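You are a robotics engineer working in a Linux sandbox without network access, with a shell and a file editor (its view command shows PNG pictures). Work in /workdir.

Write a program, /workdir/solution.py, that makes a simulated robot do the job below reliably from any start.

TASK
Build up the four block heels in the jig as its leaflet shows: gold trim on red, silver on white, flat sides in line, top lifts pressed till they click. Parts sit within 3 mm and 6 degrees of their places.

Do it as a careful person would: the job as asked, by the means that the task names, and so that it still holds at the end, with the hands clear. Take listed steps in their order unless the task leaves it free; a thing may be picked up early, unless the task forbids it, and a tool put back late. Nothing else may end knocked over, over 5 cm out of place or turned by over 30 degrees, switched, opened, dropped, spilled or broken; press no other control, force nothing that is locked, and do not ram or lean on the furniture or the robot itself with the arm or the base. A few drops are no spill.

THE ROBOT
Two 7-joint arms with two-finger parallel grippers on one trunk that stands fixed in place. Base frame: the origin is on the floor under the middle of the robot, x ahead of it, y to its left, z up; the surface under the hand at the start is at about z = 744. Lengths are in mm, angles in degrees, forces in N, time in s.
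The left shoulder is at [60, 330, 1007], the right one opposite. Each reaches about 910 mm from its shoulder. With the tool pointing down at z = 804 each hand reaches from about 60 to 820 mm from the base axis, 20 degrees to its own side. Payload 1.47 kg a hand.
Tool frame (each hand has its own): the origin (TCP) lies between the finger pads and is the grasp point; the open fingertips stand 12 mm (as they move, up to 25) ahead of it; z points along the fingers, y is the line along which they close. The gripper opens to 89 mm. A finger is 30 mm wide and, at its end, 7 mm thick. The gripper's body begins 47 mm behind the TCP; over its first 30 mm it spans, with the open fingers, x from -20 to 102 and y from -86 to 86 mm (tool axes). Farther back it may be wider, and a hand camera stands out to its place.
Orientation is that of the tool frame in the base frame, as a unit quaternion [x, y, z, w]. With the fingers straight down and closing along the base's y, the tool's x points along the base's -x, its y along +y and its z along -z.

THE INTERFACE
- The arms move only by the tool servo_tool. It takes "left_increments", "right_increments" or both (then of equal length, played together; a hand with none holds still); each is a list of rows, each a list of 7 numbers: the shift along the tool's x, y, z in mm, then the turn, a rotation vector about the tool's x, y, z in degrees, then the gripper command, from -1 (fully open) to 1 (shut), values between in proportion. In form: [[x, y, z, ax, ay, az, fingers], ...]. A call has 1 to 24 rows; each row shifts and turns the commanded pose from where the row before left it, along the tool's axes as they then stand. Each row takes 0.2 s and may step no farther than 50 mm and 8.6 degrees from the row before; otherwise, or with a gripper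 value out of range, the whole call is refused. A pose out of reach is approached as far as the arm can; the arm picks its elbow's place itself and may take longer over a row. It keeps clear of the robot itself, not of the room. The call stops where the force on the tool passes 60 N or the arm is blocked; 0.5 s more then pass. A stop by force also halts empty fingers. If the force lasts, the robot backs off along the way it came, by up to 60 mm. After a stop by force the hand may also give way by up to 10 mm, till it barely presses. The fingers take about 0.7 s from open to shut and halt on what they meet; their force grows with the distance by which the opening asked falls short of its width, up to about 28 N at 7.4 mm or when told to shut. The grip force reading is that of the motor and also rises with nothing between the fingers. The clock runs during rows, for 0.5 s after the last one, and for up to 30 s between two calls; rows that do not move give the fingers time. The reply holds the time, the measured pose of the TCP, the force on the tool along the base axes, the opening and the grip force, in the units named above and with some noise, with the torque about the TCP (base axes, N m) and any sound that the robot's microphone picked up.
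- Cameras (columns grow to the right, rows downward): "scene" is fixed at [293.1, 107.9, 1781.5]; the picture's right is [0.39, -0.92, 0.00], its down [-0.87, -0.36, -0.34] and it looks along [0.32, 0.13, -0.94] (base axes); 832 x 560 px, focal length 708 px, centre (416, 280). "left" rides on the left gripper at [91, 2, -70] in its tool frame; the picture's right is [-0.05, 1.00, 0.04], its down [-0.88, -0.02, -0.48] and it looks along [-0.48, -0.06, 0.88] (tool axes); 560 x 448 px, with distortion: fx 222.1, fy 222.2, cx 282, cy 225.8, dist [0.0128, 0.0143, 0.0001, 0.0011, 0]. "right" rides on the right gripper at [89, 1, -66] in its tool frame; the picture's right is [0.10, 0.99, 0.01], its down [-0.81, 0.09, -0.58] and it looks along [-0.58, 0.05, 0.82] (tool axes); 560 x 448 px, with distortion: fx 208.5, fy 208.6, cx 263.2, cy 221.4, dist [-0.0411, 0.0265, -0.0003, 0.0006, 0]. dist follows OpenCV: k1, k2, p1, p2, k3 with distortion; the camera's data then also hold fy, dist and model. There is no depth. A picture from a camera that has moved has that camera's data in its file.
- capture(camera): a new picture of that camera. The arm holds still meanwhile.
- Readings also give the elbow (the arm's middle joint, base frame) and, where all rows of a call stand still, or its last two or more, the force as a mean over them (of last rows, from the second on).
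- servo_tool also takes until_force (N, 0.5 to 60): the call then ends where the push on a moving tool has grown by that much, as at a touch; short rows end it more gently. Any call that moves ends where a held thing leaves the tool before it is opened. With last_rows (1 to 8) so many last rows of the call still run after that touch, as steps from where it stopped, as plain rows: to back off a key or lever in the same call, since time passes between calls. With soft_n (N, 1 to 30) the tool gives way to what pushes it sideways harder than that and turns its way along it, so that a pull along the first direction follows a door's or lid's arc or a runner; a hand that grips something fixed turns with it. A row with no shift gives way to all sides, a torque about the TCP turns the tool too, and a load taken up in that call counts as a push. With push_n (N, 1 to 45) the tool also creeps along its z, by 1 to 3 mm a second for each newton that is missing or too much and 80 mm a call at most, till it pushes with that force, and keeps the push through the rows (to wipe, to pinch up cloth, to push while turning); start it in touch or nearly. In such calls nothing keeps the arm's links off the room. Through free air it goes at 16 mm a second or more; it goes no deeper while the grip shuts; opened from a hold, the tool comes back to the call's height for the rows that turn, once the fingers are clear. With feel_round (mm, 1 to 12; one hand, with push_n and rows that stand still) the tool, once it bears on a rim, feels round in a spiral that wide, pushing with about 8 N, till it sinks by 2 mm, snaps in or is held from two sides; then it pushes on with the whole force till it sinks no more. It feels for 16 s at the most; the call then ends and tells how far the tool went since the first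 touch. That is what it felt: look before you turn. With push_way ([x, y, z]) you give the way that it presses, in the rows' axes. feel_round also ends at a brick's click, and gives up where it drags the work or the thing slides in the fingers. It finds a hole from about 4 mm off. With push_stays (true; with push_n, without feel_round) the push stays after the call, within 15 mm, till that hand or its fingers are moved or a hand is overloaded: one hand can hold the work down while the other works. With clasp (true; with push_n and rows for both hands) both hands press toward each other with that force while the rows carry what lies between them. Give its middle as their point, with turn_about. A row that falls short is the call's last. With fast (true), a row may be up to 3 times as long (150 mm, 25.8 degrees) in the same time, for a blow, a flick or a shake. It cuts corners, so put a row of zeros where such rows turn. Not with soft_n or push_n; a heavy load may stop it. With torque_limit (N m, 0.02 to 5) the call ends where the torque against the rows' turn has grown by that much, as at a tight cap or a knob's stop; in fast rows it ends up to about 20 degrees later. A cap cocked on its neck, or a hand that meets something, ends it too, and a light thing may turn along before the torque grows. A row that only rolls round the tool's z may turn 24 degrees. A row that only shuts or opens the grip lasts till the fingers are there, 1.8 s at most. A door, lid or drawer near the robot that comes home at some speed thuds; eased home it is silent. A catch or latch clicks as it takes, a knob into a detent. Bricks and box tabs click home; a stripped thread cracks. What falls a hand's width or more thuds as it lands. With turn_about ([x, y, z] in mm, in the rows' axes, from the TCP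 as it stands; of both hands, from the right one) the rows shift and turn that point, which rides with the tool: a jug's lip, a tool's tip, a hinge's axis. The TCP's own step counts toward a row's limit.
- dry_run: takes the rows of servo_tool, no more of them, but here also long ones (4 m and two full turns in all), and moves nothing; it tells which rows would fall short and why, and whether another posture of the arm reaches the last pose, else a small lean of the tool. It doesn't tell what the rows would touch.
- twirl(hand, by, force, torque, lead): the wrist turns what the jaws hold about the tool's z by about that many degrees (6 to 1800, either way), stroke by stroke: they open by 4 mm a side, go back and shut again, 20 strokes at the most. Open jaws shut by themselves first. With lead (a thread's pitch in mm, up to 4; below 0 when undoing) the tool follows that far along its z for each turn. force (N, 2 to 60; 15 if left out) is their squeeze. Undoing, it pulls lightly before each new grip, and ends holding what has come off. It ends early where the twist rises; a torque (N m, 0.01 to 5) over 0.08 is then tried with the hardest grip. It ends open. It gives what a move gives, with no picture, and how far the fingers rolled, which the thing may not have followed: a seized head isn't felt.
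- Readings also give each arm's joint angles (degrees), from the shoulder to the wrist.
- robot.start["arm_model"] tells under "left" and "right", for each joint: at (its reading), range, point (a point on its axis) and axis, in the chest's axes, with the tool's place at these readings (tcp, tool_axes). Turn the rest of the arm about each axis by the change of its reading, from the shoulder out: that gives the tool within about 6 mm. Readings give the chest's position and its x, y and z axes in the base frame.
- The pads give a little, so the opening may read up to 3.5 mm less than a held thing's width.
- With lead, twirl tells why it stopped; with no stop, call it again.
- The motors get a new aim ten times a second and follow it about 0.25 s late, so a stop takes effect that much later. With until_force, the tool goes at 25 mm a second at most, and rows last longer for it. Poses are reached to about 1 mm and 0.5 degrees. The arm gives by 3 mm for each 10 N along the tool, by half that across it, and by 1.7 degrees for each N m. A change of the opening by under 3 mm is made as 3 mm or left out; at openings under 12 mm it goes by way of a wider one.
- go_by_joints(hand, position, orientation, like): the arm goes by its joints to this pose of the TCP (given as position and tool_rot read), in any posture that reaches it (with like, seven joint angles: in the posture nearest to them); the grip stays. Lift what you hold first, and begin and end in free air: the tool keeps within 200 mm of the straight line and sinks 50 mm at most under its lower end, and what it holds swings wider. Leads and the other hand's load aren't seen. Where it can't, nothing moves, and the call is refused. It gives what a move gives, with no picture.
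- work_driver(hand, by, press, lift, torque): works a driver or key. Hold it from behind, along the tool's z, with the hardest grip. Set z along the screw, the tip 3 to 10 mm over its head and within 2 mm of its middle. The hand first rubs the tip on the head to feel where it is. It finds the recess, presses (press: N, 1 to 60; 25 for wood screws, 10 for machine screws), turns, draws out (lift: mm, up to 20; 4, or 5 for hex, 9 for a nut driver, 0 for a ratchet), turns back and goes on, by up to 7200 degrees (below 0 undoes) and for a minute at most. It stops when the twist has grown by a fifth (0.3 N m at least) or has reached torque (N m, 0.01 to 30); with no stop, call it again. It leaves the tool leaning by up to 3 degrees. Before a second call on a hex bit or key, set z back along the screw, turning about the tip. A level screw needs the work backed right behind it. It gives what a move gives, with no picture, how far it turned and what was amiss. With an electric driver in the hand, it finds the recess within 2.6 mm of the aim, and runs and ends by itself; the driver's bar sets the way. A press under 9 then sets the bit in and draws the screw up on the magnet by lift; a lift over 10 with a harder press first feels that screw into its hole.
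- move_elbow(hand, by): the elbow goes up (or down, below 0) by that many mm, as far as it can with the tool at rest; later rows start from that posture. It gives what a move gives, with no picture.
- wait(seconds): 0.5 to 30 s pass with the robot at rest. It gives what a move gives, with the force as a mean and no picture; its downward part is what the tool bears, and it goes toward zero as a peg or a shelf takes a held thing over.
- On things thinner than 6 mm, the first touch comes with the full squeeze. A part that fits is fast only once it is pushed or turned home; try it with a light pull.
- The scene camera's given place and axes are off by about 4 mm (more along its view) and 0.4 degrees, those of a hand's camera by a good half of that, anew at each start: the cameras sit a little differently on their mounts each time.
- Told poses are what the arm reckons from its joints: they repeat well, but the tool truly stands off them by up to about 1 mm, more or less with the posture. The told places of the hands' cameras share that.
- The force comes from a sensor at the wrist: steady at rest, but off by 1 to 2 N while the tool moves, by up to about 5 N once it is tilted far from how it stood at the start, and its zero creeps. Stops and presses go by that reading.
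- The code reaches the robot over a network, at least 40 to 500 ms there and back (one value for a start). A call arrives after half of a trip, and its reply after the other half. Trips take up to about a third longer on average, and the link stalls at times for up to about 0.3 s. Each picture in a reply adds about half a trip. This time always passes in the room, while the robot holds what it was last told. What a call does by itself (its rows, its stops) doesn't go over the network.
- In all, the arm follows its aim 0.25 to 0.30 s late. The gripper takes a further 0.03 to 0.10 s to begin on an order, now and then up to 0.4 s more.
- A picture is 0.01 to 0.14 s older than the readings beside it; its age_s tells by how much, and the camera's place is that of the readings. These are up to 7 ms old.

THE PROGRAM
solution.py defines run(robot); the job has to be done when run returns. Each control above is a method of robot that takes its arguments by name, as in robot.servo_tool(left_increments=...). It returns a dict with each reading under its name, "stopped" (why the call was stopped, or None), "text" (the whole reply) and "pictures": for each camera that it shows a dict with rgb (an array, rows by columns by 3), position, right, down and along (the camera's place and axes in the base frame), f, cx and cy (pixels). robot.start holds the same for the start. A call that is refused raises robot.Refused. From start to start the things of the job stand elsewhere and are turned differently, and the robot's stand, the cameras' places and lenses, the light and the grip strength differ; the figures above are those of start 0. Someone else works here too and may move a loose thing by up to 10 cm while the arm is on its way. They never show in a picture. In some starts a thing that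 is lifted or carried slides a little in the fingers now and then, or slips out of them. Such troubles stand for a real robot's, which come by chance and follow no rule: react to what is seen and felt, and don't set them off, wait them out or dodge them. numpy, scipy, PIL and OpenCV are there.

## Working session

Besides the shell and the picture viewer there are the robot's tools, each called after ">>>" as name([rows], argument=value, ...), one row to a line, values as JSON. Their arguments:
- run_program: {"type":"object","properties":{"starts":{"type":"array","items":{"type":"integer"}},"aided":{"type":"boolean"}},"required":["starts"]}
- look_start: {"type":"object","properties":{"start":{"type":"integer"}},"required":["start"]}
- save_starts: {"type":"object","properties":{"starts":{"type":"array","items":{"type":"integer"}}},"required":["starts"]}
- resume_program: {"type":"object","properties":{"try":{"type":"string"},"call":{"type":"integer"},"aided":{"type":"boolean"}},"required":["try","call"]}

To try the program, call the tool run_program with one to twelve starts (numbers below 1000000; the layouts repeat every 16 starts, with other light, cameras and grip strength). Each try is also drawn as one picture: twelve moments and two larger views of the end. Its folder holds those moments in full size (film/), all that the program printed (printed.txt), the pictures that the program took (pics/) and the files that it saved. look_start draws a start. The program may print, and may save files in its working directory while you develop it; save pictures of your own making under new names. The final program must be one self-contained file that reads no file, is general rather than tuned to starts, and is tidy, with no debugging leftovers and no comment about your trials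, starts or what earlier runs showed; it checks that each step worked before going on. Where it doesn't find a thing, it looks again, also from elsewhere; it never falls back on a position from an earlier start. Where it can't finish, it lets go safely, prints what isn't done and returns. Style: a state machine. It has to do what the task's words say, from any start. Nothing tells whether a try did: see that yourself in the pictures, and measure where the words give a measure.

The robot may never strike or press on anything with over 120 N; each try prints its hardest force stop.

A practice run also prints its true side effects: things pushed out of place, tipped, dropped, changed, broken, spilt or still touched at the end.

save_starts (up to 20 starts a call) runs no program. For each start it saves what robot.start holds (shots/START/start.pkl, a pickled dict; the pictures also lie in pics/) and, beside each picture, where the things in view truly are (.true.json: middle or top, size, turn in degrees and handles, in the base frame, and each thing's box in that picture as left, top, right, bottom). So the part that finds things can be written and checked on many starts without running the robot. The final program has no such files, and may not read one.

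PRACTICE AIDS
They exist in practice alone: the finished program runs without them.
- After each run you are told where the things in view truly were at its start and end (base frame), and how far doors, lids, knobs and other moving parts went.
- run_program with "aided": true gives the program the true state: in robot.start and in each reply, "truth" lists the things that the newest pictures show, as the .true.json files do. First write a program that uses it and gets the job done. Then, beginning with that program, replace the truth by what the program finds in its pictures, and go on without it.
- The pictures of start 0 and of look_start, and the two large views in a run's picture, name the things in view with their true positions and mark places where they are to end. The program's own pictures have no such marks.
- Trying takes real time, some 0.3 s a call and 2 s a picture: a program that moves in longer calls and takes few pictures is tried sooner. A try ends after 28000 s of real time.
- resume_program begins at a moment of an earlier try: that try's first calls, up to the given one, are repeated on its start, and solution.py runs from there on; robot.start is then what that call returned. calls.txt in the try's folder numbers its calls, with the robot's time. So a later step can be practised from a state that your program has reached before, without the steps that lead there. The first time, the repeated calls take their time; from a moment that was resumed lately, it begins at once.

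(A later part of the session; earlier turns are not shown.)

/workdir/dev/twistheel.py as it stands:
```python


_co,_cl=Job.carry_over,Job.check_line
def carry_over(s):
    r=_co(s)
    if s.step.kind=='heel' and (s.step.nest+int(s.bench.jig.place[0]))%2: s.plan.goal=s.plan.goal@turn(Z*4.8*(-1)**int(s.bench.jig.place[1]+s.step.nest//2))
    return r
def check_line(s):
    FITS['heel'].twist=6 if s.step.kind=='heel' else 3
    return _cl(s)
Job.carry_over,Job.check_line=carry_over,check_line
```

```bash
cd /workdir && cat src/37_bench.py
```

```text
# ------------------------------------------------------ what is on the bench

SURE_SCORE, SURE_SHARE, SEEN_SHARE = 0.34, 0.64, 0.52
COUNTS = {"tube rack": 1, "lift rack": 1, "keeper": 1, "heel": 4, "tube": 4, "trim": 4, "lift": 4}
TRIM_FOR = {"red": "gold", "white": "silver"}
STEADY_TILTS = {"heel": (0, HEEL_SIDE_TILT, 180), "tube": (0, 90), "trim": (0, 90),
                "lift": (90, 180)}
ASKEW_TILTS = {"heel": range(10, 180, 20), "tube": (8, 25, 45, 65, 80), "trim": range(10, 90, 17),
               "lift": range(10, 180, 20)}
# A flat side's distance from the bore, half length, widest turn, and change of colour at its foot.
FLAT_SIDES = {"heel": (HEEL_FOOT, 18, 10, (0, 1, 0)),
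              "trim": (TRIM_RADIUS, 13.5, 35, (1, -0.5, -0.5))}


def clarity(kind):
    """How clearly a kind of part shows its edges; the tubes mirror what is round them."""
    return 0.72 if kind == "tube" else 1.0


def blue(view):
    return np.float32(view.blueness > 0.3)


def red(view):
    return np.uint8(view.tint[..., 0] < -0.35)


def votes(views, points, layer=lambda view: view.mat):
    """In how many views each point lies on a layer, and how many views show it at all."""
    hits = shown = 0
    for view in views:
        pixels = view.project(points)
        shown = shown + view.shows(pixels)
        hits = hits + (view.shows(pixels) & (sample(layer(view), pixels) > 0))
    return hits, shown


def bottles(views, grid):
    """The cells where no mat shows under a red cap; a bottle's foot may look like the mat."""
    bare, shown = votes(views, grid)
    solid = bare < 0.75 * shown
    for height in (90, 110):
        solid &= votes(views, grid + Z * height)[0] == 0
    caps = votes(views, grid + Z * CAP_HEIGHT, red)[0] > 0
    return grown(grown(np.uint8(solid), -5) & grown(np.uint8(caps), 3), 5) > 0


def warmth(views, points, percent):
    """How red or golden the warmest few of some points are in most of the best views."""
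    return -np.median([np.percentile(sample(view.blueness, view.project(points)), percent)
                       for view in best_views(views, points.mean(0), 5)])


class Bench:
    """What the robot knows of the jig, the parts and the other things."""

    def __init__(self):
        self.scale, self.level = 1.0, ROUGH_LEVEL
        self.jig, self.labels, self.things, self.doubts = None, [], [], []
        self.top = np.ones(BENCH_HIGH - BENCH_LOW, np.uint8)
        self.carved = self.clutter = self.top * TALLEST
        self.usual_oddities = 0.0

    def all_of(self, kind):
        return [thing for thing in self.things if thing.kind == kind]

    def lacks(self, kind):
        return len(self.all_of(kind)) < COUNTS[kind]

    def relief(self, without=None):
        things = [thing for thing in self.things if thing is not without]
        return Relief(np.maximum(self.clutter, heights_of(things, self.level)), self.level)

    def screens(self, thing):
        """The bodies that may hide some of a thing."""
        low, high = thing.corners.min(0) - (50, 50, -1), thing.corners.max(0) + 50
        return [other.body for other in self.things if other is not thing
                and np.all((other.corners.max(0) > low) & (other.corners.min(0) < high))]

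    def overlaps(self, thing):
        """Whether a thing would reach well into a known one."""
        edges = thing.shape.edges[:, 0]
        core = carry(thing.pose, (edges + edges.mean(0)) / 2)
        return any(shape.holds(carry(inverse(pose), core)).mean() > 0.1
                   for shape, pose in self.screens(thing))

    def nest(self, number):
        return self.jig.pose @ shift(y=(1.5 - number) * NEST_PITCH * self.scale)

    # The jig.

    def set_jig(self, values):
        self.scale, self.level = values[4], values[2] - JIG_THICKNESS * values[4]
        self.jig = Thing("jig", self.scale, upright(values[:3], values[3]))
        self.things = [self.jig]

    def find_jig(self, views):
        grid = level_grid(BENCH_LOW, BENCH_HIGH, 4, self.level + JIG_THICKNESS / 2)
        grey = blend(views, grid, lambda view: (1 - view.mat) * (np.abs(view.blueness) < 0.35))
        offsets = np.vstack([offsets_within(15, 2.5) + Z * z for z in range(-20, 25, 4)])
        found = []
        for plate, scale in itertools.product(oblongs(grey, grid, 350, 110, 2),
                                              np.arange(0.9, 1.16, 0.05)):
            near = best_views(views, place_of(plate), 3)
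            poses = [plate @ turn(Z * yaw) @ shift(6) for yaw in (-2, 0, 2, 178, 180, 182)]
            if len(near) > 1:
                score, pose = search(near, SHAPES["jig"].scaled(scale), poses, offsets)[0]
                found.append((score, [*place_of(pose), yaw_of(pose), scale]))
        if not found or max(found)[0] < 0.28:
            raise Trouble("the jig is not in sight")
        self.set_jig(max(found)[1])

    def calibrate(self, views, mount_errors, height_leeway=12.0):
        """Fit the jig's place and size together with how the cameras sit on their mounts."""
        def sightings(values):
            self.set_jig(values)
            for error, part in zip(mount_errors, values[5:].reshape(-1, 6)):
                error[:] = part
            return [(view, *self.jig.body) for view in views]

        adjust(sightings, [*self.jig.place, yaw_of(self.jig.pose), self.scale,
                           *np.ravel(mount_errors)],
               [6, 6, height_leeway, 1, 0.03] + [2, 2, 3, 0.25, 0.25, 0.25] * 2,
               (7, 5, 4, 3, 2, 2))

    def read_labels(self, views):
        """The labels of the red nests are red."""
        rim = self.scale * np.array([(x, y, 0) for y in (-18, 18)
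                                     for x in np.linspace(LABEL_X[0] + 2, LABEL_X[1] - 2, 4)])
        redness = [warmth(views, carry(self.nest(k), rim), 40) for k in range(4)]
        note("hue", "labels", np.round(redness, 2))
        self.labels = ["red" if hue > np.median(redness) else "white" for hue in redness]

    # The other things.

    def carve(self, views):
        """Map the bench top and how high things may stand: it is free where the mat shows."""
        grid = level_grid(BENCH_LOW + 1.5, BENCH_HIGH, 4, self.level)
        heights = np.full(grid.shape[:2], TALLEST, np.uint8)
        for height in (0, 1, 6, 12, 18, 25, 32, 40, 50, 60, 75, 90, 110, 130, 150, 175, 200):
            bare, shown = votes(views, grid[heights == TALLEST] + Z * height)
            free = (bare > 1) | ((bare > 0) & (shown < 4) & (height > 0))
            heights[heights == TALLEST] = np.where(free, height, TALLEST)
        heights[bottles(views, grid)] = TALLEST
        self.carved = np.kron(heights, np.ones((4, 4), np.uint8))
        mat = cv2.findNonZero(grown(np.uint8(self.carved == 0), -10))
        if mat is None:
            raise Trouble("the bench is not in sight")
        self.top = cv2.fillConvexPoly(np.zeros_like(self.carved), cv2.convexHull(mat), 1)
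        self.map_clutter()

    def map_clutter(self):
        """Map what else stands there: wide things are leaning leaflets, slim ones bottles."""
        heights = self.carved
        heights[(self.top == 0) | (grown(heights_of(self.things, self.level), 5) > 0)] = 0
        leaflets = grown(grown(np.uint8(heights > 40), -50), 75) > 0
        slopes = np.where(leaflets, 2 * np.cumsum(leaflets & (heights > 0), 0), BOTTLE_HEIGHT)
        tall = grown(grown(np.uint8((heights > 100) & ~leaflets), -6), 26)
        heights = grown(grown(np.uint8(np.minimum(heights, slopes)), -9), 11)
        self.clutter = np.maximum(heights, tall * BOTTLE_HEIGHT)

    def oddities(self, views):
        """A map of the edges that no known thing accounts for, with cells of 4 mm."""
        bodies = [carry(thing.pose, body) for thing in self.things[1:]
                  for body in thing.shape.bodies]

        @functools.cache
        def odd_edges(view):
            edges = (view.edge_maps.max(0) > 181) | (view.edge_maps.min(0) < 75)
            odd = 255 * np.uint8(edges & ~view.cover(bodies, 3))
            for pixel in edge_pixels(view, *self.jig.body)[1]:
                cv2.circle(odd, np.round(pixel).astype(int), 4, 0, -1)
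            return cv2.GaussianBlur(odd, (0, 0), 3)

        grids = [level_grid(BENCH_LOW, BENCH_HIGH, 4, self.level + z) for z in (6, 20, 34, 48)]
        maps = [blend(views, grid, odd_edges, lambda odd: cv2.blur(odd, (3, 3))) for grid in grids]
        odd = cv2.GaussianBlur(np.max(maps, 0) / 255, (0, 0), 1.8)
        return np.maximum(odd - 0.5 * ring(odd, 10)[-2], 0) * self.top[cells_of(grids[0])]

    def odd_spots(self, views, point, span):
        """The places round a point where most has changed since the first survey."""
        grid = level_grid(BENCH_LOW, BENCH_HIGH, 4, self.level)
        nearness = 1 / (1 + ((grid - point)[..., :2] ** 2).sum(2) / span ** 2)
        change = np.float32((self.oddities(views) - 0.8 * self.usual_oddities) * nearness)
        return [grid[at] for at in peaks(change, 5 + span / 60, 5, 0.03)]

    # The parts.

    def match(self, kind, views, poses, reach, askew=False):
        """The score and the thing that fit the pictures best near some poses, if any does."""
        thing = Thing(kind, self.scale, poses[0])
        views, screens = best_views(views, thing.place, 5), self.screens(thing)
        if len(views) < 2:
            return None
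        rocking = 8 if askew else 3 if kind == "lift" else 0.1
        leeway = 3, 3, 2 if askew else 0.5, rocking, rocking, 10
        if askew and kind != "tube":
            coarse = [view.halved for view in views[:3]]
            offsets = np.vstack([offsets_within(reach + 5, 2.5) + Z * z for z in (0, 4, 8)])
            poses, reach = [refit(coarse, thing.shape, pose, leeway, (3, 2, 2), screens)[0]
                            for _, pose in search(coarse, thing.shape, poses, offsets)[:60]], 0
        guesses = search(views[:4], thing.shape, poses, offsets_within(reach, 1.5))
        fits = [refit(views, thing.shape, pose, leeway, (3, 2, 2), screens)
                for _, pose in guesses[:25 if askew else 6]]
        fits = [pose for pose, share in fits if share > SURE_SHARE * clarity(kind)]
        for score, pose in search(views, thing.shape, fits, np.zeros((1, 3)), screens):
            thing.pose = pose
            if score > SURE_SCORE * clarity(kind) - 0.04 * askew and not self.overlaps(thing):
                thing.colour = self.colour_of(thing, views)
                return score - 0.04 * askew, thing
        return None

    def colour_of(self, thing, views):
        """A gold plate that glares white still shows its colour in its hole."""
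        if thing.kind == "heel":
            flank = carry(thing.pose, circle(HEEL_TOP, HEEL_HEIGHT / 4) * self.scale)
            return "red" if warmth(views, flank, 25) > 0.55 else "white"
        if thing.kind == "trim":
            face = carry(thing.pose, offsets_within(12, 1) + Z * TRIM_HEIGHT * self.scale)
            return "gold" if warmth(views, face, 5) > 0.4 else "silver"
        return None

    def oblongs_of(self, kind, views, layer, height, count):
        """The poses of a long thing, its top at a height, that fit the oblongs of its colour."""
        size = np.ptp(SHAPES[kind].corners, axis=0) * self.scale
        grid = level_grid(BENCH_LOW, BENCH_HIGH, 4, self.level + height * self.scale)
        image = blend(views, grid, layer) * self.top[cells_of(grid)]
        return [top @ shift(z=-size[2]) for top in oblongs(image, grid, size[1], size[0], count)]

    def match_oblongs(self, kind, views, layer, count):
        """The matches of a long thing that lies flat on the bench."""
        for pose in self.oblongs_of(kind, views, layer, SHAPES[kind].corners[:, 2].max(), count):
            yield self.match(kind, views, [pose @ turn(Z * yaw) for yaw in range(-2, 3)], 8)

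    def match_fallen_keeper(self, views):
        """The matches of the keeper on its side, propped up or on top of other things."""
        middle = shift(z=0.6 * KEEPER_HEIGHT * self.scale)
        for height in range(8, 70, 10):
            for flat in self.oblongs_of("keeper", views, blue, height, 1):
                for rolls in ((0, 25, -25), (90,), (-90,)):
                    turns = itertools.product((-2, 0, 2), range(-10, 11, 2), rolls)
                    match = self.match("keeper", views, [
                        flat @ middle @ turn(Z * yaw) @ turn(X * pitch) @ turn(Y * roll)
                        @ inverse(middle) for yaw, pitch, roll in turns], 3, askew=True)
                    if match:
                        pose = match[1].pose @ shift(y=self.keeper_offset(match[1].pose, views))
                        yield self.match("keeper", views, [pose], 0, askew=True)

    def keeper_offset(self, pose, views):
        """How far along its length from a pose the keeper's colour is seen."""
        steps, evidence = np.arange(-320, 321), 0
        top = pose[2, 0] * KEEPER_WIDTH / 2, 0, (0.6 + 0.4 * pose[2, 2]) * KEEPER_HEIGHT
        line = carry(pose, np.outer(steps, Y) + self.scale * np.array(top))
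        for view in views:
            pixels = view.project(line)
            evidence = evidence + view.shows(pixels) * sample(blue(view) - view.mat, pixels)
        covered = np.convolve(evidence, np.ones(round(KEEPER_LENGTH * self.scale)), "same")
        return steps[np.argmax(covered - 0.2 * np.abs(steps))]

    def rests(self, kind):
        """The ways in which a part lies at the origin, grouped by the height of its top."""
        if kind != "lift":
            return [(HEIGHTS[kind], [np.eye(4)])]
        tilted = [shift(z=9.5 * self.scale) @ turn(LIFT_TILT * carry(turn(Z * way), Y))
                  for way in (180, 93, -93, 45, -45, 0)]
        racked = shift(z=LIFT_RACK[2] * self.scale)
        overturned = shift(z=LIFT_HEIGHT * self.scale) @ turn(180 * X)
        return [(15.0, tilted), (LIFT_RACK[2] + LIFT_HEIGHT, [racked]), (LIFT_HEIGHT, [overturned])]

    def match_rounds(self, kind, views):
        """The matches of a heel or a trim plate at dark holes, or of a lift at black spots."""
        parts = [thing for thing in self.things if thing.kind in HEIGHTS]
        taken = grown(heights_of(parts, self.level), 5) | grown(self.clutter, -30)
        for height, rests in self.rests(kind):
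            grid = level_grid(BENCH_LOW, BENCH_HIGH, 2, self.level + height * self.scale)
            if kind == "lift":
                marks, reach = blend(views, grid, lambda view: view.blackness, blots), 12
            else:
                marks, reach = blend(views, grid, lambda view: view.shade, holes), 4
            for at in peaks(marks * (self.top * (taken == 0))[cells_of(grid)], 12, 24, 0.2):
                poses = [upright((*grid[at][:2], self.level), yaw) @ shift(*-5 * rest[:2, 2]) @ rest
                         for yaw in range(0, 360, 15) for rest in rests]
                yield self.match(kind, views, poses, reach)

    def match_fallen(self, kind, views, spot):
        """The matches of a part that rests or leans anyhow on whatever there is round a spot."""
        heights = heights_of(self.things, self.level)[cells_of(spot + offsets_within(18, 1))]
        floors = list(self.level + np.flatnonzero(np.bincount(heights) > 120))
        if kind == "tube" and heights.any():
            floors.append(self.jig.place[2] + NEST_HEIGHT * self.scale)
        shape, step = SHAPES[kind].scaled(self.scale), 10 if kind == "tube" else 20
        groups = [([tilt], False) for tilt in STEADY_TILTS[kind]] + [(ASKEW_TILTS[kind], True)]
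        for floor, (tilts, askew) in itertools.product(floors, groups):
            spins = range(0, 360, 360 if kind == "tube" else 24 if askew else 90)
            poses = []
            for tilt, spin in itertools.product(tilts, spins):
                rest = shape.grounded(turn(Y * tilt) @ turn(Z * spin))
                ways = np.arange(0, 360, step / math.sin(math.radians(tilt)) if askew else step)
                poses += [upright((*spot[:2], floor), way) @ rest for way in ways]
            yield self.match(kind, views, poses, 15, askew)

    def racked_tubes(self, racks):
        """The tubes as they stand in full racks."""
        feet = [self.scale * np.array([0, hole * TUBE_PITCH, TUBE_OVER_BENCH - TUBE_LENGTH])
                for hole in np.arange(-1.5, 2)]
        return [Thing("tube", self.scale, rack.pose @ shift(*foot))
                for rack in racks for foot in feet]

    def holds_tubes(self, rack, views):
        views, offsets = best_views(views, rack.place, 5), offsets_within(1, 0.5)
        return np.mean([search(views, tube.shape, [tube.pose], offsets, [rack.body])[0][0]
                        for tube in self.racked_tubes([rack])]) > 0.12

    def tube_mouth(self, view, point):
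        """Where the top of an upright tube is seen from near by at a point; None if it is not."""
        spot, contrast = dark_spot(view, point, (TUBE_BORE + 0.3) * self.scale)
        return spot if contrast > 0.3 and norm(view.eye - point) < view.focal[0] else None

    def find(self, kind, views, spots=()):
        """Add the best matches of a kind till all are known; at the spots one may have fallen."""
        if not self.lacks(kind):
            return
        if kind == "keeper":
            matches = [*self.match_oblongs(kind, views, blue, 3),
                       *(self.match_fallen_keeper(views) if spots else ())]
        elif "rack" in kind:
            matches = [match for match in self.match_oblongs(kind, views, lambda view: view.wood, 8)
                       if match and (kind != "tube rack" or self.holds_tubes(match[1], views))]
        elif kind == "tube":
            matches = [(1, tube) for tube in self.racked_tubes(self.all_of("tube rack"))
                       if not self.overlaps_kin(tube) and self.see_again(tube, views)]
        else:
            matches = self.match_rounds(kind, views)
        found = list(filter(None, matches))
        for rank, spot in enumerate(spots if kind in ASKEW_TILTS else (), 1):
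            matches = list(filter(None, self.match_fallen(kind, views, spot)))
            found += [(score - 0.02 * rank, thing) for score, thing in matches]
            if any(score > (SURE_SCORE + 0.06) * clarity(kind) for score, _ in matches):
                break
        found.sort(key=lambda match: norm(match[1].place - self.jig.place) / 3000 - match[0])
        for _, thing in found:
            doubts = sum(norm(thing.place - place) < 10 for place in self.doubts)
            if self.lacks(kind) and not self.overlaps_kin(thing) and doubts < 3:
                self.things.append(thing)
        if kind == "tube rack":
            self.things += self.racked_tubes(self.all_of(kind))
        self.map_clutter()

    def overlaps_kin(self, thing):
        """Whether one of its kind is known at a thing's place."""
        width = np.ptp(thing.shape.corners[:, 0])
        return any(norm((other.place - thing.place)[:2]) < 0.7 * width
                   for other in self.all_of(thing.kind))

    def see_again(self, thing, views, reach=6, yaws=(0, -8, 8)):
        """Bring a thing's pose up to date; tells whether it is still about where it was."""
        if thing.kind == "tube" and tilt_of(thing.pose) < 15:
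            top = carry(thing.pose, Z * TUBE_LENGTH * self.scale)
            mouths = [self.tube_mouth(view, top) for view in best_views(views, top, 3)]
            mouths = [mouth for mouth in mouths if mouth is not None]
            thing.pose = shift(*np.mean(mouths or [top], 0) - top) @ thing.pose
            note("seen", thing, thing.pose, len(mouths), views[-1])
            return bool(mouths)
        screens, offsets = self.screens(thing), offsets_within(reach, 0.75)
        if thing.kind == "keeper" and not views[0].shows(views[0].project(thing.corners), 4).all():
            offsets = np.outer(np.arange(-reach, reach + 0.1, 0.75), np.cross(thing.pose[:3, 1], Z))
        poses = [moved_to(turn(Z * yaw) @ thing.pose, thing.place) for yaw in yaws]
        _, pose = search(views, thing.shape, poses, offsets, screens)[0]
        rocking = 2 if 15 < tilt_of(pose) < 60 else 0.05
        leeway = 1.5, 1.5, 0.05 + rocking / 20, rocking, rocking, 5
        pose, share = refit(views, thing.shape, pose, leeway, (3, 2, 2), screens)
        note("seen", thing, pose, share, views[-1])
        if share < SEEN_SHARE * clarity(thing.kind):
            return False
        thing.pose = pose
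        return thing.kind != "keeper" or abs(self.keeper_offset(pose, views)) < 12

    def see_flat_side(self, part, view):
        """Bring up to date how a covered part is turned; tells whether that can be seen.

        A heel's foot is darker than the jig beside it.  A plate's flat side mirrors the
        keeper, so that it is less red than the heel under its edge.
        """
        flat, half, most, colour = FLAT_SIDES[part.kind]
        edge = self.scale * np.linspace((-flat, -half, 0), (-flat, half, 0), 28)
        edges = edge + np.arange(-3.5, 3.6, 0.125)[:, None, None] * X
        across = 1.2 * X * norm(view.eye - part.place) / view.focal[0]

        def contrast(pose):
            inside, outside = (np.log(sample(view.rgb, view.project(carry(pose, line))) + 12)
                               for line in (edges + across, edges - across))
            return ((outside - inside) @ colour).mean(1).max()

        pose = max((part.pose @ turn(Z * yaw) for yaw in np.arange(-most, most, 0.5)), key=contrast)
        note("seen", part, pose, contrast(pose), view)
        if contrast(pose) < 0.05:
            return False
        part.pose = pose
        return True
```

```bash
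cd /workdir && ./build.sh dev/twistheel.py; cat src/60_move.py src/40_arm.py
```

```text
# ------------------------------------------------- moving about and looking

class Hands:
    """Both arms: one works over the bench while the other waits at its side."""

    def __init__(self, robot, bench):
        readings = dict(robot.start)
        self.arms = [Arm(robot, side, readings) for side in ("left", "right")]
        self.bench = bench

    @property
    def clicks(self):
        return sum(arm.clicks for arm in self.arms)

    def way_is_clear(self, arm, stops, relief, load):
        def room(pose):
            points = np.vstack([arm.bulk(pose, arm.gap), carry(pose, load)])
            return relief.room(points - 12 * Z)

        needed = min(18, room(stops[0]) - 4, room(stops[-1]) - 4)
        postures = [arm.joints] + [arm.posture(stop)[0] for stop in stops[1:]]
        legs = [np.linspace(start, end, 3 + int(np.abs(end - start).max() / 2))[1:-1]
                for start, end in zip(postures, postures[1:])]
        return all(room(arm.chain(joints)[2]) >= max(needed, 0) for joints in np.vstack(legs))

    def raised(self, arm, pose, height, load):
        """The pose with all of the hand over a height, drawn in as far as the reach asks."""
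        lowest = np.vstack([arm.bulk(pose, arm.gap), carry(pose, load)])[:, 2].min()
        pose = shift(z=max(0, self.bench.level + height - lowest)) @ pose
        for _ in range(20):
            if arm.posture(pose)[1] < 8:
                pose = shift(*10 * unit((arm.shoulder - place_of(pose))[:2])) @ pose
        return pose

    def travel(self, arm, pose, held=None):
        """Bring a hand to a pose by the lowest clear way; from or to a high place, stay high."""
        relief = self.bench.relief(without=held)
        load = carry(arm.hold, held.shape.edges[::2, 0]) if held else np.zeros((1, 3))
        high = max(arm.pose[2, 3], pose[2, 3]) > self.bench.level + TALLEST + 50
        for height in [0, 70, 100, 140] * (not high) + [BOTTLE_HEIGHT + 15, TALLEST + 25]:
            stops = [arm.pose] + [self.raised(arm, end, height, load) for end in (arm.pose, pose)]
            stops = [stop for stop, then in zip(stops[1:], stops[2:] + [pose])
                     if min(norm(place_of(stop - other)) for other in (then, stops[0])) > 5]
            if self.way_is_clear(arm, [arm.pose, *stops, pose], relief, load):
                break
        for stop in stops + [pose]:
            arm.swing(stop, arm.posture(stop)[0])

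    def park(self, arm):
        side = np.sign(arm.shoulder[1])
        pose = upright(arm.shoulder + (90, 350 * side, 75), 75 * side) @ TOOL_DOWN
        if norm(place_of(arm.pose - pose)) > 30:
            self.travel(arm, pose)

    def go(self, arm, pose, held=None):
        for other in self.arms:
            if other is not arm:
                self.park(other)
        self.travel(arm, pose, held)

    def nearest(self, point):
        """The arm that gets at a point best; the one that is out already has a lead."""
        return min(self.arms, key=lambda arm: norm(point - arm.shoulder)
                   + 0.15 * norm(point - place_of(arm.pose)))

    def look(self, arm, point, distance, spin=0, lean=0, held=None):
        """A picture of a point, from as near the wished side as the arm can get."""
        relief = self.bench.relief(without=held)
        changes = itertools.product((0, 40, 80, 130, 190), range(-lean, 45 - lean, 5),
                                    (0, 25, -25, 50, -50))
        for farther, leaner, turned in sorted(changes, key=lambda c: np.abs(c) @ (1, 3, 2)):
            pose = (upright(point, arm.azimuth(point)) @ turn(-Y * (lean + leaner))
                    @ turn(Z * (spin + turned)) @ shift(z=distance + farther) @ TOOL_DOWN)
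            if arm.reaches(pose) and relief.room(arm.bulk(pose, arm.gap) - 25 * Z) >= 26:
                self.go(arm, pose, held)
                return arm.picture()
        raise Trouble(f"the {arm.side} hand cannot look at {np.round(point)}")

    def survey(self, aside):
        """Pictures of the whole bench, from over everything that stands on it."""
        views, height = [], ROUGH_LEVEL + TALLEST + 40
        for arm in self.arms:
            if self.bench.jig is None and arm.pose[2, 3] < height:
                arm.nudge(Z * (height - arm.pose[2, 3]))
        for arm, columns in zip(self.arms, ((160, 400, 640), (-320, -80))):
            for k, y in enumerate(columns):
                for x in (450, 740)[::(-1) ** k]:
                    eye = np.array([x, y]) - aside
                    pose = turn(Z * arm.azimuth(eye)) @ turn(-Y * 24) @ TOOL_DOWN
                    point = *(eye - place_of(pose @ arm.camera)[:2]), height
                    self.go(arm, moved_to(pose, point))
                    views.append(arm.picture())
        return views


# ------------------------------------------------------------------- arms

TOOL_DOWN = np.diag([1.0, -1.0, -1.0, 1.0])
LEAST_HOLD = 4.0
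WIDEST_SWING = 70, 90, 180, 90, 110, 90, 150
WRIST_ROLLS = np.radians(np.arange(-110, 111))
WRIST_SIDES = np.column_stack([np.cos(WRIST_ROLLS), np.sin(WRIST_ROLLS)])
BALL = unit(box_points([((-1, 1),) * 3], 0.7))
FOREARM_BALLS = (0, 75), (110, 58), (220, 62)


class Arm:
    """One arm with its gripper and camera; readings is shared by both arms."""

    def __init__(self, robot, side, readings):
        self.robot, self.side, self.readings = robot, side, readings
        self.model = robot.start["arm_model"][side]
        self.chest = np.array(robot.start["chest position"])
        points, axes, tool = self.chain(np.zeros(7))
        self.shoulder, self.sense = points[1], np.sign(axes[0][2])
        self.upper_arm, self.forearm = (points[3] - points[1])[::2], (points[5] - points[3])[::2]
        self.wrist_offset, self.hand_length = np.abs(place_of(tool) - points[5])[::2]
        self.mount_error = np.zeros(6)
        self.camera = inverse(self.pose) @ View(robot.start["pictures"][side], np.zeros(6)).pose
        self.aim, self.grip, self.tare = self.pose, -1.0, np.zeros(3)
        self.hold, self.clicks = None, 0

    @property
    def pose(self):
        pose = shift(*self.readings[self.side + "_position"])
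        pose[:3, :3] = Rotation.from_quat(self.readings[self.side + "_tool_rot"]).as_matrix()
        return pose

    @property
    def gap(self):
        return self.readings[self.side + "_finger_gap"]

    @property
    def holding(self):
        return self.hold is not None and self.gap > LEAST_HOLD

    @property
    def force(self):
        return self.readings[self.side + "_force"] - self.tare

    @property
    def joints(self):
        return np.array(self.readings[self.side + "_joint angles"])

    def chain(self, joints):
        """The joints' points and axes, and the tool's pose, at these joint angles."""
        motion, points, axes = shift(*self.chest), [], []
        for angle, at, point, axis in zip(joints, *map(self.model.get, ("at", "point", "axis"))):
            points.append(carry(motion, point))
            axes.append(motion[:3, :3] @ axis)
            pivot = shift(*point)
            motion = motion @ pivot @ turn(unit(axis) * (angle - at)) @ inverse(pivot)
        tool = shift(*self.model["tcp"])
        tool[:3, :3] = np.transpose(self.model["tool_axes"])
        return np.array(points), np.array(axes), motion @ tool

    def posture(self, pose):
        """Elbow-up joint angles for a pose, and how much farther the arm could stretch.

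        The wrist lies beside the tool's axis, on the side where its hinge fits the forearm.
        """
        down = pose[:3, 2]
        neck = place_of(pose) - self.hand_length * down - self.shoulder
        ahead = unit(np.cross(down, (-neck[1], neck[0], 0)))
        left = np.cross(ahead, down)
        outward, hinge = WRIST_SIDES @ (ahead, left), WRIST_SIDES @ (left, -ahead)
        x, y, z = (neck - self.wrist_offset * outward).T
        span, swing = np.sqrt(x * x + y * y + z * z), np.arctan2(y, x)
        upper, fore = norm(self.upper_arm), norm(self.forearm)
        near, far = (np.arccos(np.clip((a * a + span * span - b * b) / (2 * a * span), -1, 1))
                     for a, b in ((upper, fore), (fore, upper)))
        shoulder = np.arccos(z / span) - near - math.atan2(*self.upper_arm)
        pitch = np.arccos(z / span) + far - math.atan2(*self.forearm)
        along = np.column_stack([np.sin(pitch) * np.cos(swing), np.sin(pitch) * np.sin(swing),
                                 np.cos(pitch)])
        misfit = np.abs((along * hinge).sum(1))
        k = np.argmin(misfit + 0.1 * np.abs(WRIST_ROLLS))
        across = np.array([-math.sin(swing[k]), math.cos(swing[k]), 0])
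        joints = np.degrees([swing[k], shoulder[k], 0, pitch[k] - shoulder[k],
                             math.atan2(np.cross(across, hinge[k]) @ along[k], across @ hinge[k]),
                             math.atan2(along[k] @ outward[k], along[k] @ down),
                             math.atan2(-outward[k] @ pose[:3, 1], outward[k] @ pose[:3, 0])])
        joints[::2] *= self.sense
        return joints, upper + fore - span[k] if misfit[k] < 0.07 else -1.0

    def reaches(self, pose, spare=14):
        joints, stretch = self.posture(pose)
        return (stretch > spare and joints[0] < 74 and joints[3] < 160 and -30 < joints[5] < 150
                and abs(joints[4]) < (100 if joints[5] > 14 else 45) and abs(joints[6]) < 168)

    def bulk(self, pose, gap):
        """Points all over the hand, the wrist and the forearm with the tool at a pose."""
        points, axes, _ = self.chain(self.posture(pose)[0])
        back = axes[4] * np.sign(axes[4] @ (points[3] - points[5]))
        hand = hand_points(round(gap), tuple(place_of(self.camera)))
        return np.vstack([carry(pose, hand)] + [points[5] + length * back + radius * BALL
                                                for length, radius in FOREARM_BALLS])

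    def azimuth(self, point):
        return bearing(point[:2] - self.shoulder[:2])

    def call(self, control, **arguments):
        reply = getattr(self.robot, control)(**arguments)
        self.readings.update(reply)
        self.clicks += bool(re.search("heard:.*(snap|click)", reply["text"]))
        return reply

    def rows(self, rows, **options):
        rows = [[*map(float, row), self.grip] for row in rows]
        return self.call("servo_tool", **{self.side + "_increments": rows}, **options)

    def swing(self, pose, joints, halvings=3):
        """Go to a pose and a posture by the joints; a wide or refused swing is halved."""
        if np.all(np.abs(joints - self.joints) < WIDEST_SWING) or not halvings:
            try:
                return self.swing_once(pose, joints)
            except self.robot.Refused as refusal:
                if not halvings:
                    raise Trouble(f"the {self.side} arm finds no way") from refusal
        middle = (self.joints + joints) / 2
        self.swing(self.chain(middle)[2], middle, halvings - 1)
        return self.swing(pose, joints, halvings - 1)

    def swing_once(self, pose, joints):
        reply = self.call("go_by_joints", hand=self.side, position=place_of(pose).tolist(),
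                          orientation=Rotation.from_matrix(pose[:3, :3]).as_quat().tolist(),
                          like=joints.tolist())
        if reply["stopped"] or norm(place_of(self.pose - pose)) > 8:
            self.aim = self.pose
            raise Trouble(f"the {self.side} arm was stopped on its way: {reply['stopped']}")
        self.aim, self.tare = pose, self.tare + self.force

    def slide(self, pose, stride=30.0, pause=0, **options):
        """Go to a pose along a straight line; returns the last reply."""
        start = self.aim
        way, twist = place_of(pose) - place_of(start), turn_of(inverse(start) @ pose)
        count = max(1, math.ceil(norm(way) / stride), math.ceil(norm(twist) / 7))
        rows = [[*(way / count) @ (start @ turn(twist * k / count))[:3, :3], *twist / count]
                for k in range(count)] + [[0] * 6] * pause
        self.aim = pose
        for first in range(0, len(rows), 24):
            reply = self.rows(rows[first:first + 24], **options)
            if reply["stopped"]:
                gone = (place_of(self.pose) - place_of(start)) @ unit(way)
                self.aim = moved_to(start, place_of(start) + gone * unit(way))
                if norm(twist) > 0.5 or norm(place_of(self.aim) - place_of(self.pose)) > 3:
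                    self.aim = self.pose
                break
        return reply

    def nudge(self, way, **options):
        return self.slide(shift(*way) @ self.aim, **options)

    def close_in(self, pose, heights):
        """Come down to a pose by stages, making up for each miss; False if it meets something."""
        for height in heights:
            if self.slide(shift(z=height) @ pose, 4, until_force=5)["stopped"]:
                return False
            miss, twist = place_of(self.pose - self.aim), turn_of(inverse(self.aim) @ self.pose)
            self.aim = shift(*miss[:2] / 2) @ self.aim @ turn(twist / 2)
        return True

    def sink_to(self, z, stride=1.5):
        """Go straight down to a height, or till the tool touches."""
        self.nudge(Z * (z - self.aim[2, 3]), stride=stride, until_force=4)

    def press(self, force):
        """Press straight down till it clicks or the force is reached.

        A pressing arm strains outward, so each step draws it in by what the wrist feels.
        """
        inward = unit((self.shoulder - place_of(self.pose)) * (1, 1, 0))
        start, clicks = self.aim, self.clicks
        for _ in range(30):
            reply = self.nudge(-2.5 * Z + 0.6 * inward + 0.12 * self.force * (1, 1, 0), pause=1)
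            if (reply["stopped"] or self.clicks > clicks or self.force[2] > force
                    or place_of(start - self.pose)[2] > 8):
                break
        self.slide(start, 4)

    def feel_round(self, width, force):
        """Feel round on a rim for the way down."""
        self.rows([[0] * 6] * 2, push_n=force, feel_round=width,
                  push_way=(-Z @ self.aim[:3, :3]).tolist())
        self.ease()

    def tap_round(self, z):
        """Tap round on a rim, without dragging it, till the tool gets down to a height."""
        over = shift(z=2.5) @ self.aim
        for offset in np.vstack([circle(1.1, 0, corners=6), circle(2.1, 0, corners=11)]):
            self.nudge(Z * (over[2, 3] - self.aim[2, 3]))
            self.slide(shift(*offset) @ over)
            self.sink_to(z - 1.5)
            if self.pose[2, 3] < z or not self.holding:
                break

    def ease(self):
        """Give way till the tool hardly bears on anything."""
        for _ in range(12):
            self.aim = self.pose
            if norm(self.force) < 1.8:
                break
            self.nudge(self.force * (0.15, 0.15, 0.35), stride=4, pause=1)

    def open_to(self, gap):
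        self.grip = float(np.clip(1 - 2 * gap / FULL_GAP, -1, 1))
        return self.rows([[0] * 6] * 2)

    def picture(self):
        view = View(self.robot.capture(camera=self.side)["pictures"][self.side], self.mount_error)
        view.mask_hand(view.told @ inverse(self.camera), self.gap)
        return view
```

>>> run_program(starts=[125,124,126,130,127,123], aided=true)

```text
start 125: the program ran to its end; ended at 1275 s after 719 calls; force stops 0; side effects: none; picture: runs/045_start125/film.png
truly, at the start (base frame, mm): keeper bar middle [743.0, 102.0, 747.0], turned -88.0 degrees; red block heel middle [529.0, -27.0, 764.0], turned -157.0 degrees; steel heel tube middle [820.0, 250.0, 764.0], turned 161.0 degrees; gold trim plate middle [674.0, 298.0, 744.0], turned -113.0 degrees; red block heel middle [524.0, -149.0, 764.0], turned 150.0 degrees; steel heel tube middle [824.0, 216.0, 764.0], turned -71.0 degrees; gold trim plate middle [745.0, 392.0, 744.0], turned -5.0 degrees; white block heel middle [536.0, 194.0, 764.0], turned -11.0 degrees; steel heel tube middle [828.0, 182.0, 764.0], turned -19.0 degrees; silver trim plate middle [536.0, -324.0, 744.0], turned 110.0 degrees; white block heel middle [424.0, 261.0, 764.0], turned 22.0 degrees; steel heel tube middle [833.0, 148.0, 764.0], turned -138.0 degrees; silver trim plate middle [610.0, -137.0, 744.0], turned 78.0 degrees; top lift middle [783.0, -241.0, 749.0], turned 17.0 degrees; top lift middle [587.0, -192.0, 749.0], turned 123.0 degrees; top lift middle [487.0, 78.0, 749.0], turned -137.0 degrees
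truly, at the end (base frame, mm): keeper bar middle [595.0, 84.0, 760.0], turned -95.0 degrees; red block heel middle [641.0, 195.0, 777.0], turned -98.0 degrees; gold trim plate middle [635.0, 119.0, 805.0], turned -95.0 degrees; red block heel middle [634.0, 119.0, 777.0], turned -95.0 degrees; gold trim plate middle [641.0, 195.0, 805.0], turned -95.0 degrees; white block heel middle [621.0, -34.0, 777.0], turned -96.0 degrees; steel heel tube middle [628.0, 43.0, 790.0], turned -74.0 degrees; silver trim plate middle [621.0, -34.0, 805.0], turned -96.0 degrees; white block heel middle [627.0, 43.0, 777.0], turned -95.0 degrees; steel heel tube middle [622.0, -34.0, 790.0], turned -149.0 degrees; silver trim plate middle [628.0, 43.0, 805.0], turned -95.0 degrees; top lift middle [621.0, -34.0, 808.0], turned -96.0 degrees; top lift middle [628.0, 43.0, 808.0], turned -94.0 degrees; top lift middle [641.0, 195.0, 808.0], turned -96.0 degrees; top lift middle [635.0, 119.0, 808.0], turned -96.0 degrees
lift 1: the part did not come along
All four heels are built up.

start 124: the program ran to its end; ended at 1220 s after 611 calls; force stops 0; side effects: none; picture: runs/045_start124/film.png
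truly, at the start (base frame, mm): keeper bar middle [714.0, 74.0, 746.0], turned -86.0 degrees; red block heel middle [714.0, 337.0, 762.0], turned -45.0 degrees; steel heel tube middle [765.0, 209.0, 762.0], turned 93.0 degrees; gold trim plate middle [410.0, 214.0, 744.0], turned -125.0 degrees; red block heel middle [816.0, 298.0, 762.0], turned 92.0 degrees; steel heel tube middle [772.0, 179.0, 762.0], turned 143.0 degrees; gold trim plate middle [506.0, 108.0, 744.0], turned 107.0 degrees; white block heel middle [464.0, 43.0, 762.0], turned 94.0 degrees; steel heel tube middle [779.0, 148.0, 762.0], turned -155.0 degrees; silver trim plate middle [471.0, -130.0, 744.0], turned -130.0 degrees; white block heel middle [602.0, -201.0, 762.0], turned 33.0 degrees; steel heel tube middle [786.0, 117.0, 762.0], turned 134.0 degrees; silver trim plate middle [379.0, 74.0, 744.0], turned -33.0 degrees; top lift middle [700.0, -190.0, 748.0], turned 173.0 degrees; top lift middle [462.0, 148.0, 748.0], turned 118.0 degrees; top lift middle [537.0, -85.0, 748.0], turned -107.0 degrees
truly, at the end (base frame, mm): keeper bar middle [586.0, 53.0, 758.0], turned -92.0 degrees; red block heel middle [624.0, 159.0, 774.0], turned -89.0 degrees; gold trim plate middle [625.0, 159.0, 800.0], turned -92.0 degrees; red block heel middle [621.0, 88.0, 774.0], turned -96.0 degrees; gold trim plate middle [621.0, 88.0, 800.0], turned -94.0 degrees; white block heel middle [617.0, 16.0, 774.0], turned -93.0 degrees; silver trim plate middle [616.0, -54.0, 800.0], turned -94.0 degrees; white block heel middle [616.0, -55.0, 774.0], turned -96.0 degrees; steel heel tube middle [616.0, -55.0, 786.0], turned 125.0 degrees; silver trim plate middle [617.0, 16.0, 800.0], turned -92.0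 degrees; top lift middle [616.0, -55.0, 802.0], turned -93.0 degrees; top lift middle [625.0, 159.0, 802.0], turned -90.0 degrees; top lift middle [621.0, 88.0, 802.0], turned -92.0 degrees; top lift middle [617.0, 16.0, 802.0], turned -92.0 degrees
All four heels are built up.

start 126: the program ran to its end; ended at 890 s after 577 calls; force stops 0; side effects: none; picture: runs/045_start126/film.png
truly, at the start (base frame, mm): keeper bar middle [662.0, 236.0, 754.0], turned -97.0 degrees; red block heel middle [473.0, 518.0, 770.0], turned 113.0 degrees; steel heel tube middle [747.0, 325.0, 770.0], turned 104.0 degrees; gold trim plate middle [794.0, 516.0, 752.0], turned 101.0 degrees; red block heel middle [394.0, 359.0, 770.0], turned 32.0 degrees; steel heel tube middle [747.0, 294.0, 770.0], turned 22.0 degrees; gold trim plate middle [557.0, -133.0, 752.0], turned 122.0 degrees; white block heel middle [568.0, -58.0, 770.0], turned -25.0 degrees; steel heel tube middle [748.0, 263.0, 770.0], turned -46.0 degrees; silver trim plate middle [639.0, 479.0, 752.0], turned -109.0 degrees; white block heel middle [345.0, 173.0, 770.0], turned 122.0 degrees; steel heel tube middle [748.0, 232.0, 770.0], turned -11.0 degrees; silver trim plate middle [661.0, -223.0, 752.0], turned -112.0 degrees; top lift middle [753.0, 415.0, 756.0], turned -4.0 degrees; top lift middle [744.0, 102.0, 763.0], turned -119.0 degrees; top lift middle [624.0, -20.0, 756.0], turned -9.0 degrees
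truly, at the end (base frame, mm): keeper bar middle [533.0, 179.0, 766.0], turned -92.0 degrees; red block heel middle [569.0, 283.0, 782.0], turned -92.0 degrees; gold trim plate middle [569.0, 283.0, 807.0], turned -91.0 degrees; red block heel middle [567.0, 214.0, 781.0], turned -90.0 degrees; gold trim plate middle [567.0, 214.0, 807.0], turned -90.0 degrees; white block heel middle [563.0, 73.0, 781.0], turned -94.0 degrees; silver trim plate middle [564.0, 142.0, 807.0], turned -92.0 degrees; white block heel middle [564.0, 142.0, 782.0], turned -93.0 degrees; silver trim plate middle [564.0, 72.0, 807.0], turned -93.0 degrees; top lift middle [570.0, 283.0, 810.0], turned -93.0 degrees; top lift middle [568.0, 214.0, 810.0], turned -91.0 degrees; top lift middle [565.0, 142.0, 810.0], turned -91.0 degrees; top lift middle [564.0, 73.0, 810.0], turned -92.0 degrees; spare glue bottle middle [365.0, 629.0, 834.0], turned -124.0 degrees; clamp nut middle [447.0, 662.0, 757.0], turned -99.0 degrees
All four heels are built up.

start 130: the program ran to its end; ended at 1343 s after 761 calls; force stops 0; side effects: none; picture: runs/045_start130/film.png
truly, at the start (base frame, mm): keeper bar middle [718.0, 169.0, 738.0], turned -72.0 degrees; red block heel middle [492.0, 415.0, 755.0], turned -85.0 degrees; steel heel tube middle [752.0, 334.0, 755.0], turned 37.0 degrees; gold trim plate middle [618.0, -236.0, 735.0], turned -41.0 degrees; red block heel middle [658.0, 385.0, 755.0], turned 4.0 degrees; steel heel tube middle [756.0, 300.0, 755.0], turned 18.0 degrees; gold trim plate middle [721.0, -93.0, 735.0], turned -162.0 degrees; white block heel middle [804.0, -247.0, 755.0], turned 10.0 degrees; steel heel tube middle [761.0, 267.0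, 755.0], turned -114.0 degrees; silver trim plate middle [815.0, 405.0, 735.0], turned 112.0 degrees; white block heel middle [502.0, -181.0, 755.0], turned -176.0 degrees; steel heel tube middle [766.0, 233.0, 755.0], turned -122.0 degrees; silver trim plate middle [433.0, 144.0, 735.0], turned 110.0 degrees; top lift middle [535.0, 127.0, 740.0], turned 0.0 degrees; top lift middle [816.0, 109.0, 748.0], turned -103.0 degrees; top lift middle [454.0, 33.0, 740.0], turned -116.0 degrees
truly, at the end (base frame, mm): keeper bar middle [590.0, 121.0, 751.0], turned -82.0 degrees; red block heel middle [610.0, 240.0, 768.0], turned -85.0 degrees; gold trim plate middle [620.0, 164.0, 796.0], turned -82.0 degrees; red block heel middle [619.0, 164.0, 768.0], turned -81.0 degrees; gold trim plate middle [610.0, 239.0, 796.0], turned -82.0 degrees; white block heel middle [641.0, 12.0, 768.0], turned -81.0 degrees; silver trim plate middle [631.0, 88.0, 796.0], turned -79.0 degrees; white block heel middle [631.0, 88.0, 768.0], turned -82.0 degrees; steel heel tube middle [642.0, 12.0, 781.0], turned -144.0 degrees; silver trim plate middle [642.0, 12.0, 796.0], turned -82.0 degrees; top lift middle [611.0, 240.0, 799.0], turned -83.0 degrees; top lift middle [620.0, 164.0, 799.0], turned -82.0 degrees; top lift middle [631.0, 88.0, 799.0], turned -83.0 degrees; top lift middle [642.0, 12.0, 799.0], turned -82.0 degrees; clamp nut middle [405.0, 599.0, 741.0], turned -107.0 degrees
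tube 1: it did not go in
trim 1: the left arm was stopped on its way: stopped (left hand): the held thing left the tool; the commanded pose is now the measured one
trim 4: the left arm was stopped on its way: stopped (left hand): the held thing left the tool; the commanded pose is now the measured one
All four heels are built up.

start 127: the program ran to its end; ended at 1542 s after 778 calls; force stops 0; side effects: none; picture: runs/045_start127/film.png
truly, at the start (base frame, mm): keeper bar middle [785.0, -78.0, 747.0], turned -82.0 degrees; red block heel middle [602.0, 244.0, 762.0], turned -66.0 degrees; steel heel tube middle [791.0, 260.0, 763.0], turned 145.0 degrees; gold trim plate middle [780.0, 391.0, 744.0], turned 169.0 degrees; red block heel middle [568.0, -82.0, 762.0], turned 141.0 degrees; steel heel tube middle [775.0, 233.0, 763.0], turned -119.0 degrees; gold trim plate middle [572.0, 114.0, 744.0], turned 129.0 degrees; white block heel middle [664.0, -289.0, 762.0], turned 12.0 degrees; steel heel tube middle [759.0, 207.0, 763.0], turned -121.0 degrees; silver trim plate middle [404.0, -219.0, 744.0], turned -43.0 degrees; white block heel middle [432.0, 104.0, 762.0], turned -131.0 degrees; steel heel tube middle [742.0, 180.0, 763.0], turned 15.0 degrees; silver trim plate middle [644.0, -402.0, 744.0], turned 152.0 degrees; top lift middle [694.0, -232.0, 749.0], turned -21.0 degrees; top lift middle [479.0, -183.0, 749.0], turned -88.0 degrees; top lift middle [767.0, -291.0, 749.0], turned -63.0 degrees
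truly, at the end (base frame, mm): keeper bar middle [642.0, -2.0, 759.0], turned -87.0 degrees; red block heel middle [670.0, 105.0, 774.0], turned -88.0 degrees; gold trim plate middle [671.0, 106.0, 800.0], turned -88.0 degrees; red block heel middle [673.0, 35.0, 774.0], turned -87.0 degrees; gold trim plate middle [674.0, 36.0, 800.0], turned -88.0 degrees; white block heel middle [680.0, -105.0, 774.0], turned -88.0 degrees; steel heel tube middle [676.0, -35.0, 786.0], turned -117.0 degrees; silver trim plate middle [676.0, -34.0, 800.0], turned -87.0 degrees; white block heel middle [676.0, -35.0, 774.0], turned -86.0 degrees; steel heel tube middle [681.0, -105.0, 786.0], turned -9.0 degrees; silver trim plate middle [681.0, -104.0, 800.0], turned -88.0 degrees; top lift middle [674.0, 35.0, 802.0], turned -88.0 degrees; top lift middle [671.0, 105.0, 802.0], turned -88.0 degrees; top lift middle [676.0, -35.0, 802.0], turned -87.0 degrees; top lift middle [680.0, -105.0, 802.0], turned -87.0 degrees
heel 3: it did not go in
lift 4: no hand can get at the part
All four heels are built up.

start 123: the program ran to its end; ended at 856 s after 566 calls; force stops 0; side effects: none; picture: runs/045_start123/film.png
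truly, at the start (base frame, mm): keeper bar middle [653.0, 373.0, 753.0], turned -89.0 degrees; red block heel middle [725.0, 687.0, 768.0], turned -127.0 degrees; steel heel tube middle [736.0, 535.0, 769.0], turned -173.0 degrees; gold trim plate middle [365.0, 669.0, 750.0], turned -150.0 degrees; red block heel middle [346.0, 481.0, 768.0], turned -132.0 degrees; steel heel tube middle [729.0, 504.0, 769.0], turned 2.0 degrees; gold trim plate middle [606.0, 155.0, 750.0], turned -116.0 degrees; white block heel middle [440.0, 399.0, 768.0], turned -96.0 degrees; steel heel tube middle [722.0, 474.0, 769.0], turned -135.0 degrees; silver trim plate middle [760.0, -5.0, 750.0], turned 180.0 degrees; white block heel middle [576.0, 102.0, 768.0], turned 69.0 degrees; steel heel tube middle [715.0, 443.0, 769.0], turned -132.0 degrees; silver trim plate middle [484.0, 608.0, 750.0], turned -95.0 degrees; top lift middle [543.0, 716.0, 755.0], turned -111.0 degrees; top lift middle [675.0, 154.0, 755.0], turned -121.0 degrees; top lift middle [435.0, 197.0, 755.0], turned 4.0 degrees
truly, at the end (base frame, mm): keeper bar middle [532.0, 361.0, 764.0], turned 95.0 degrees; red block heel middle [556.0, 470.0, 780.0], turned -87.0 degrees; gold trim plate middle [556.0, 470.0, 806.0], turned -87.0 degrees; red block heel middle [563.0, 400.0, 780.0], turned -85.0 degrees; gold trim plate middle [564.0, 399.0, 806.0], turned -85.0 degrees; white block heel middle [569.0, 329.0, 780.0], turned -87.0 degrees; silver trim plate middle [575.0, 258.0, 806.0], turned -85.0 degrees; white block heel middle [575.0, 258.0, 780.0], turned -85.0 degrees; silver trim plate middle [569.0, 329.0, 806.0], turned -85.0 degrees; top lift middle [556.0, 470.0, 809.0], turned -87.0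 degrees; top lift middle [575.0, 258.0, 809.0], turned -85.0 degrees; top lift middle [569.0, 329.0, 809.0], turned -87.0 degrees; top lift middle [563.0, 400.0, 809.0], turned -86.0 degrees
All four heels are built up.
```

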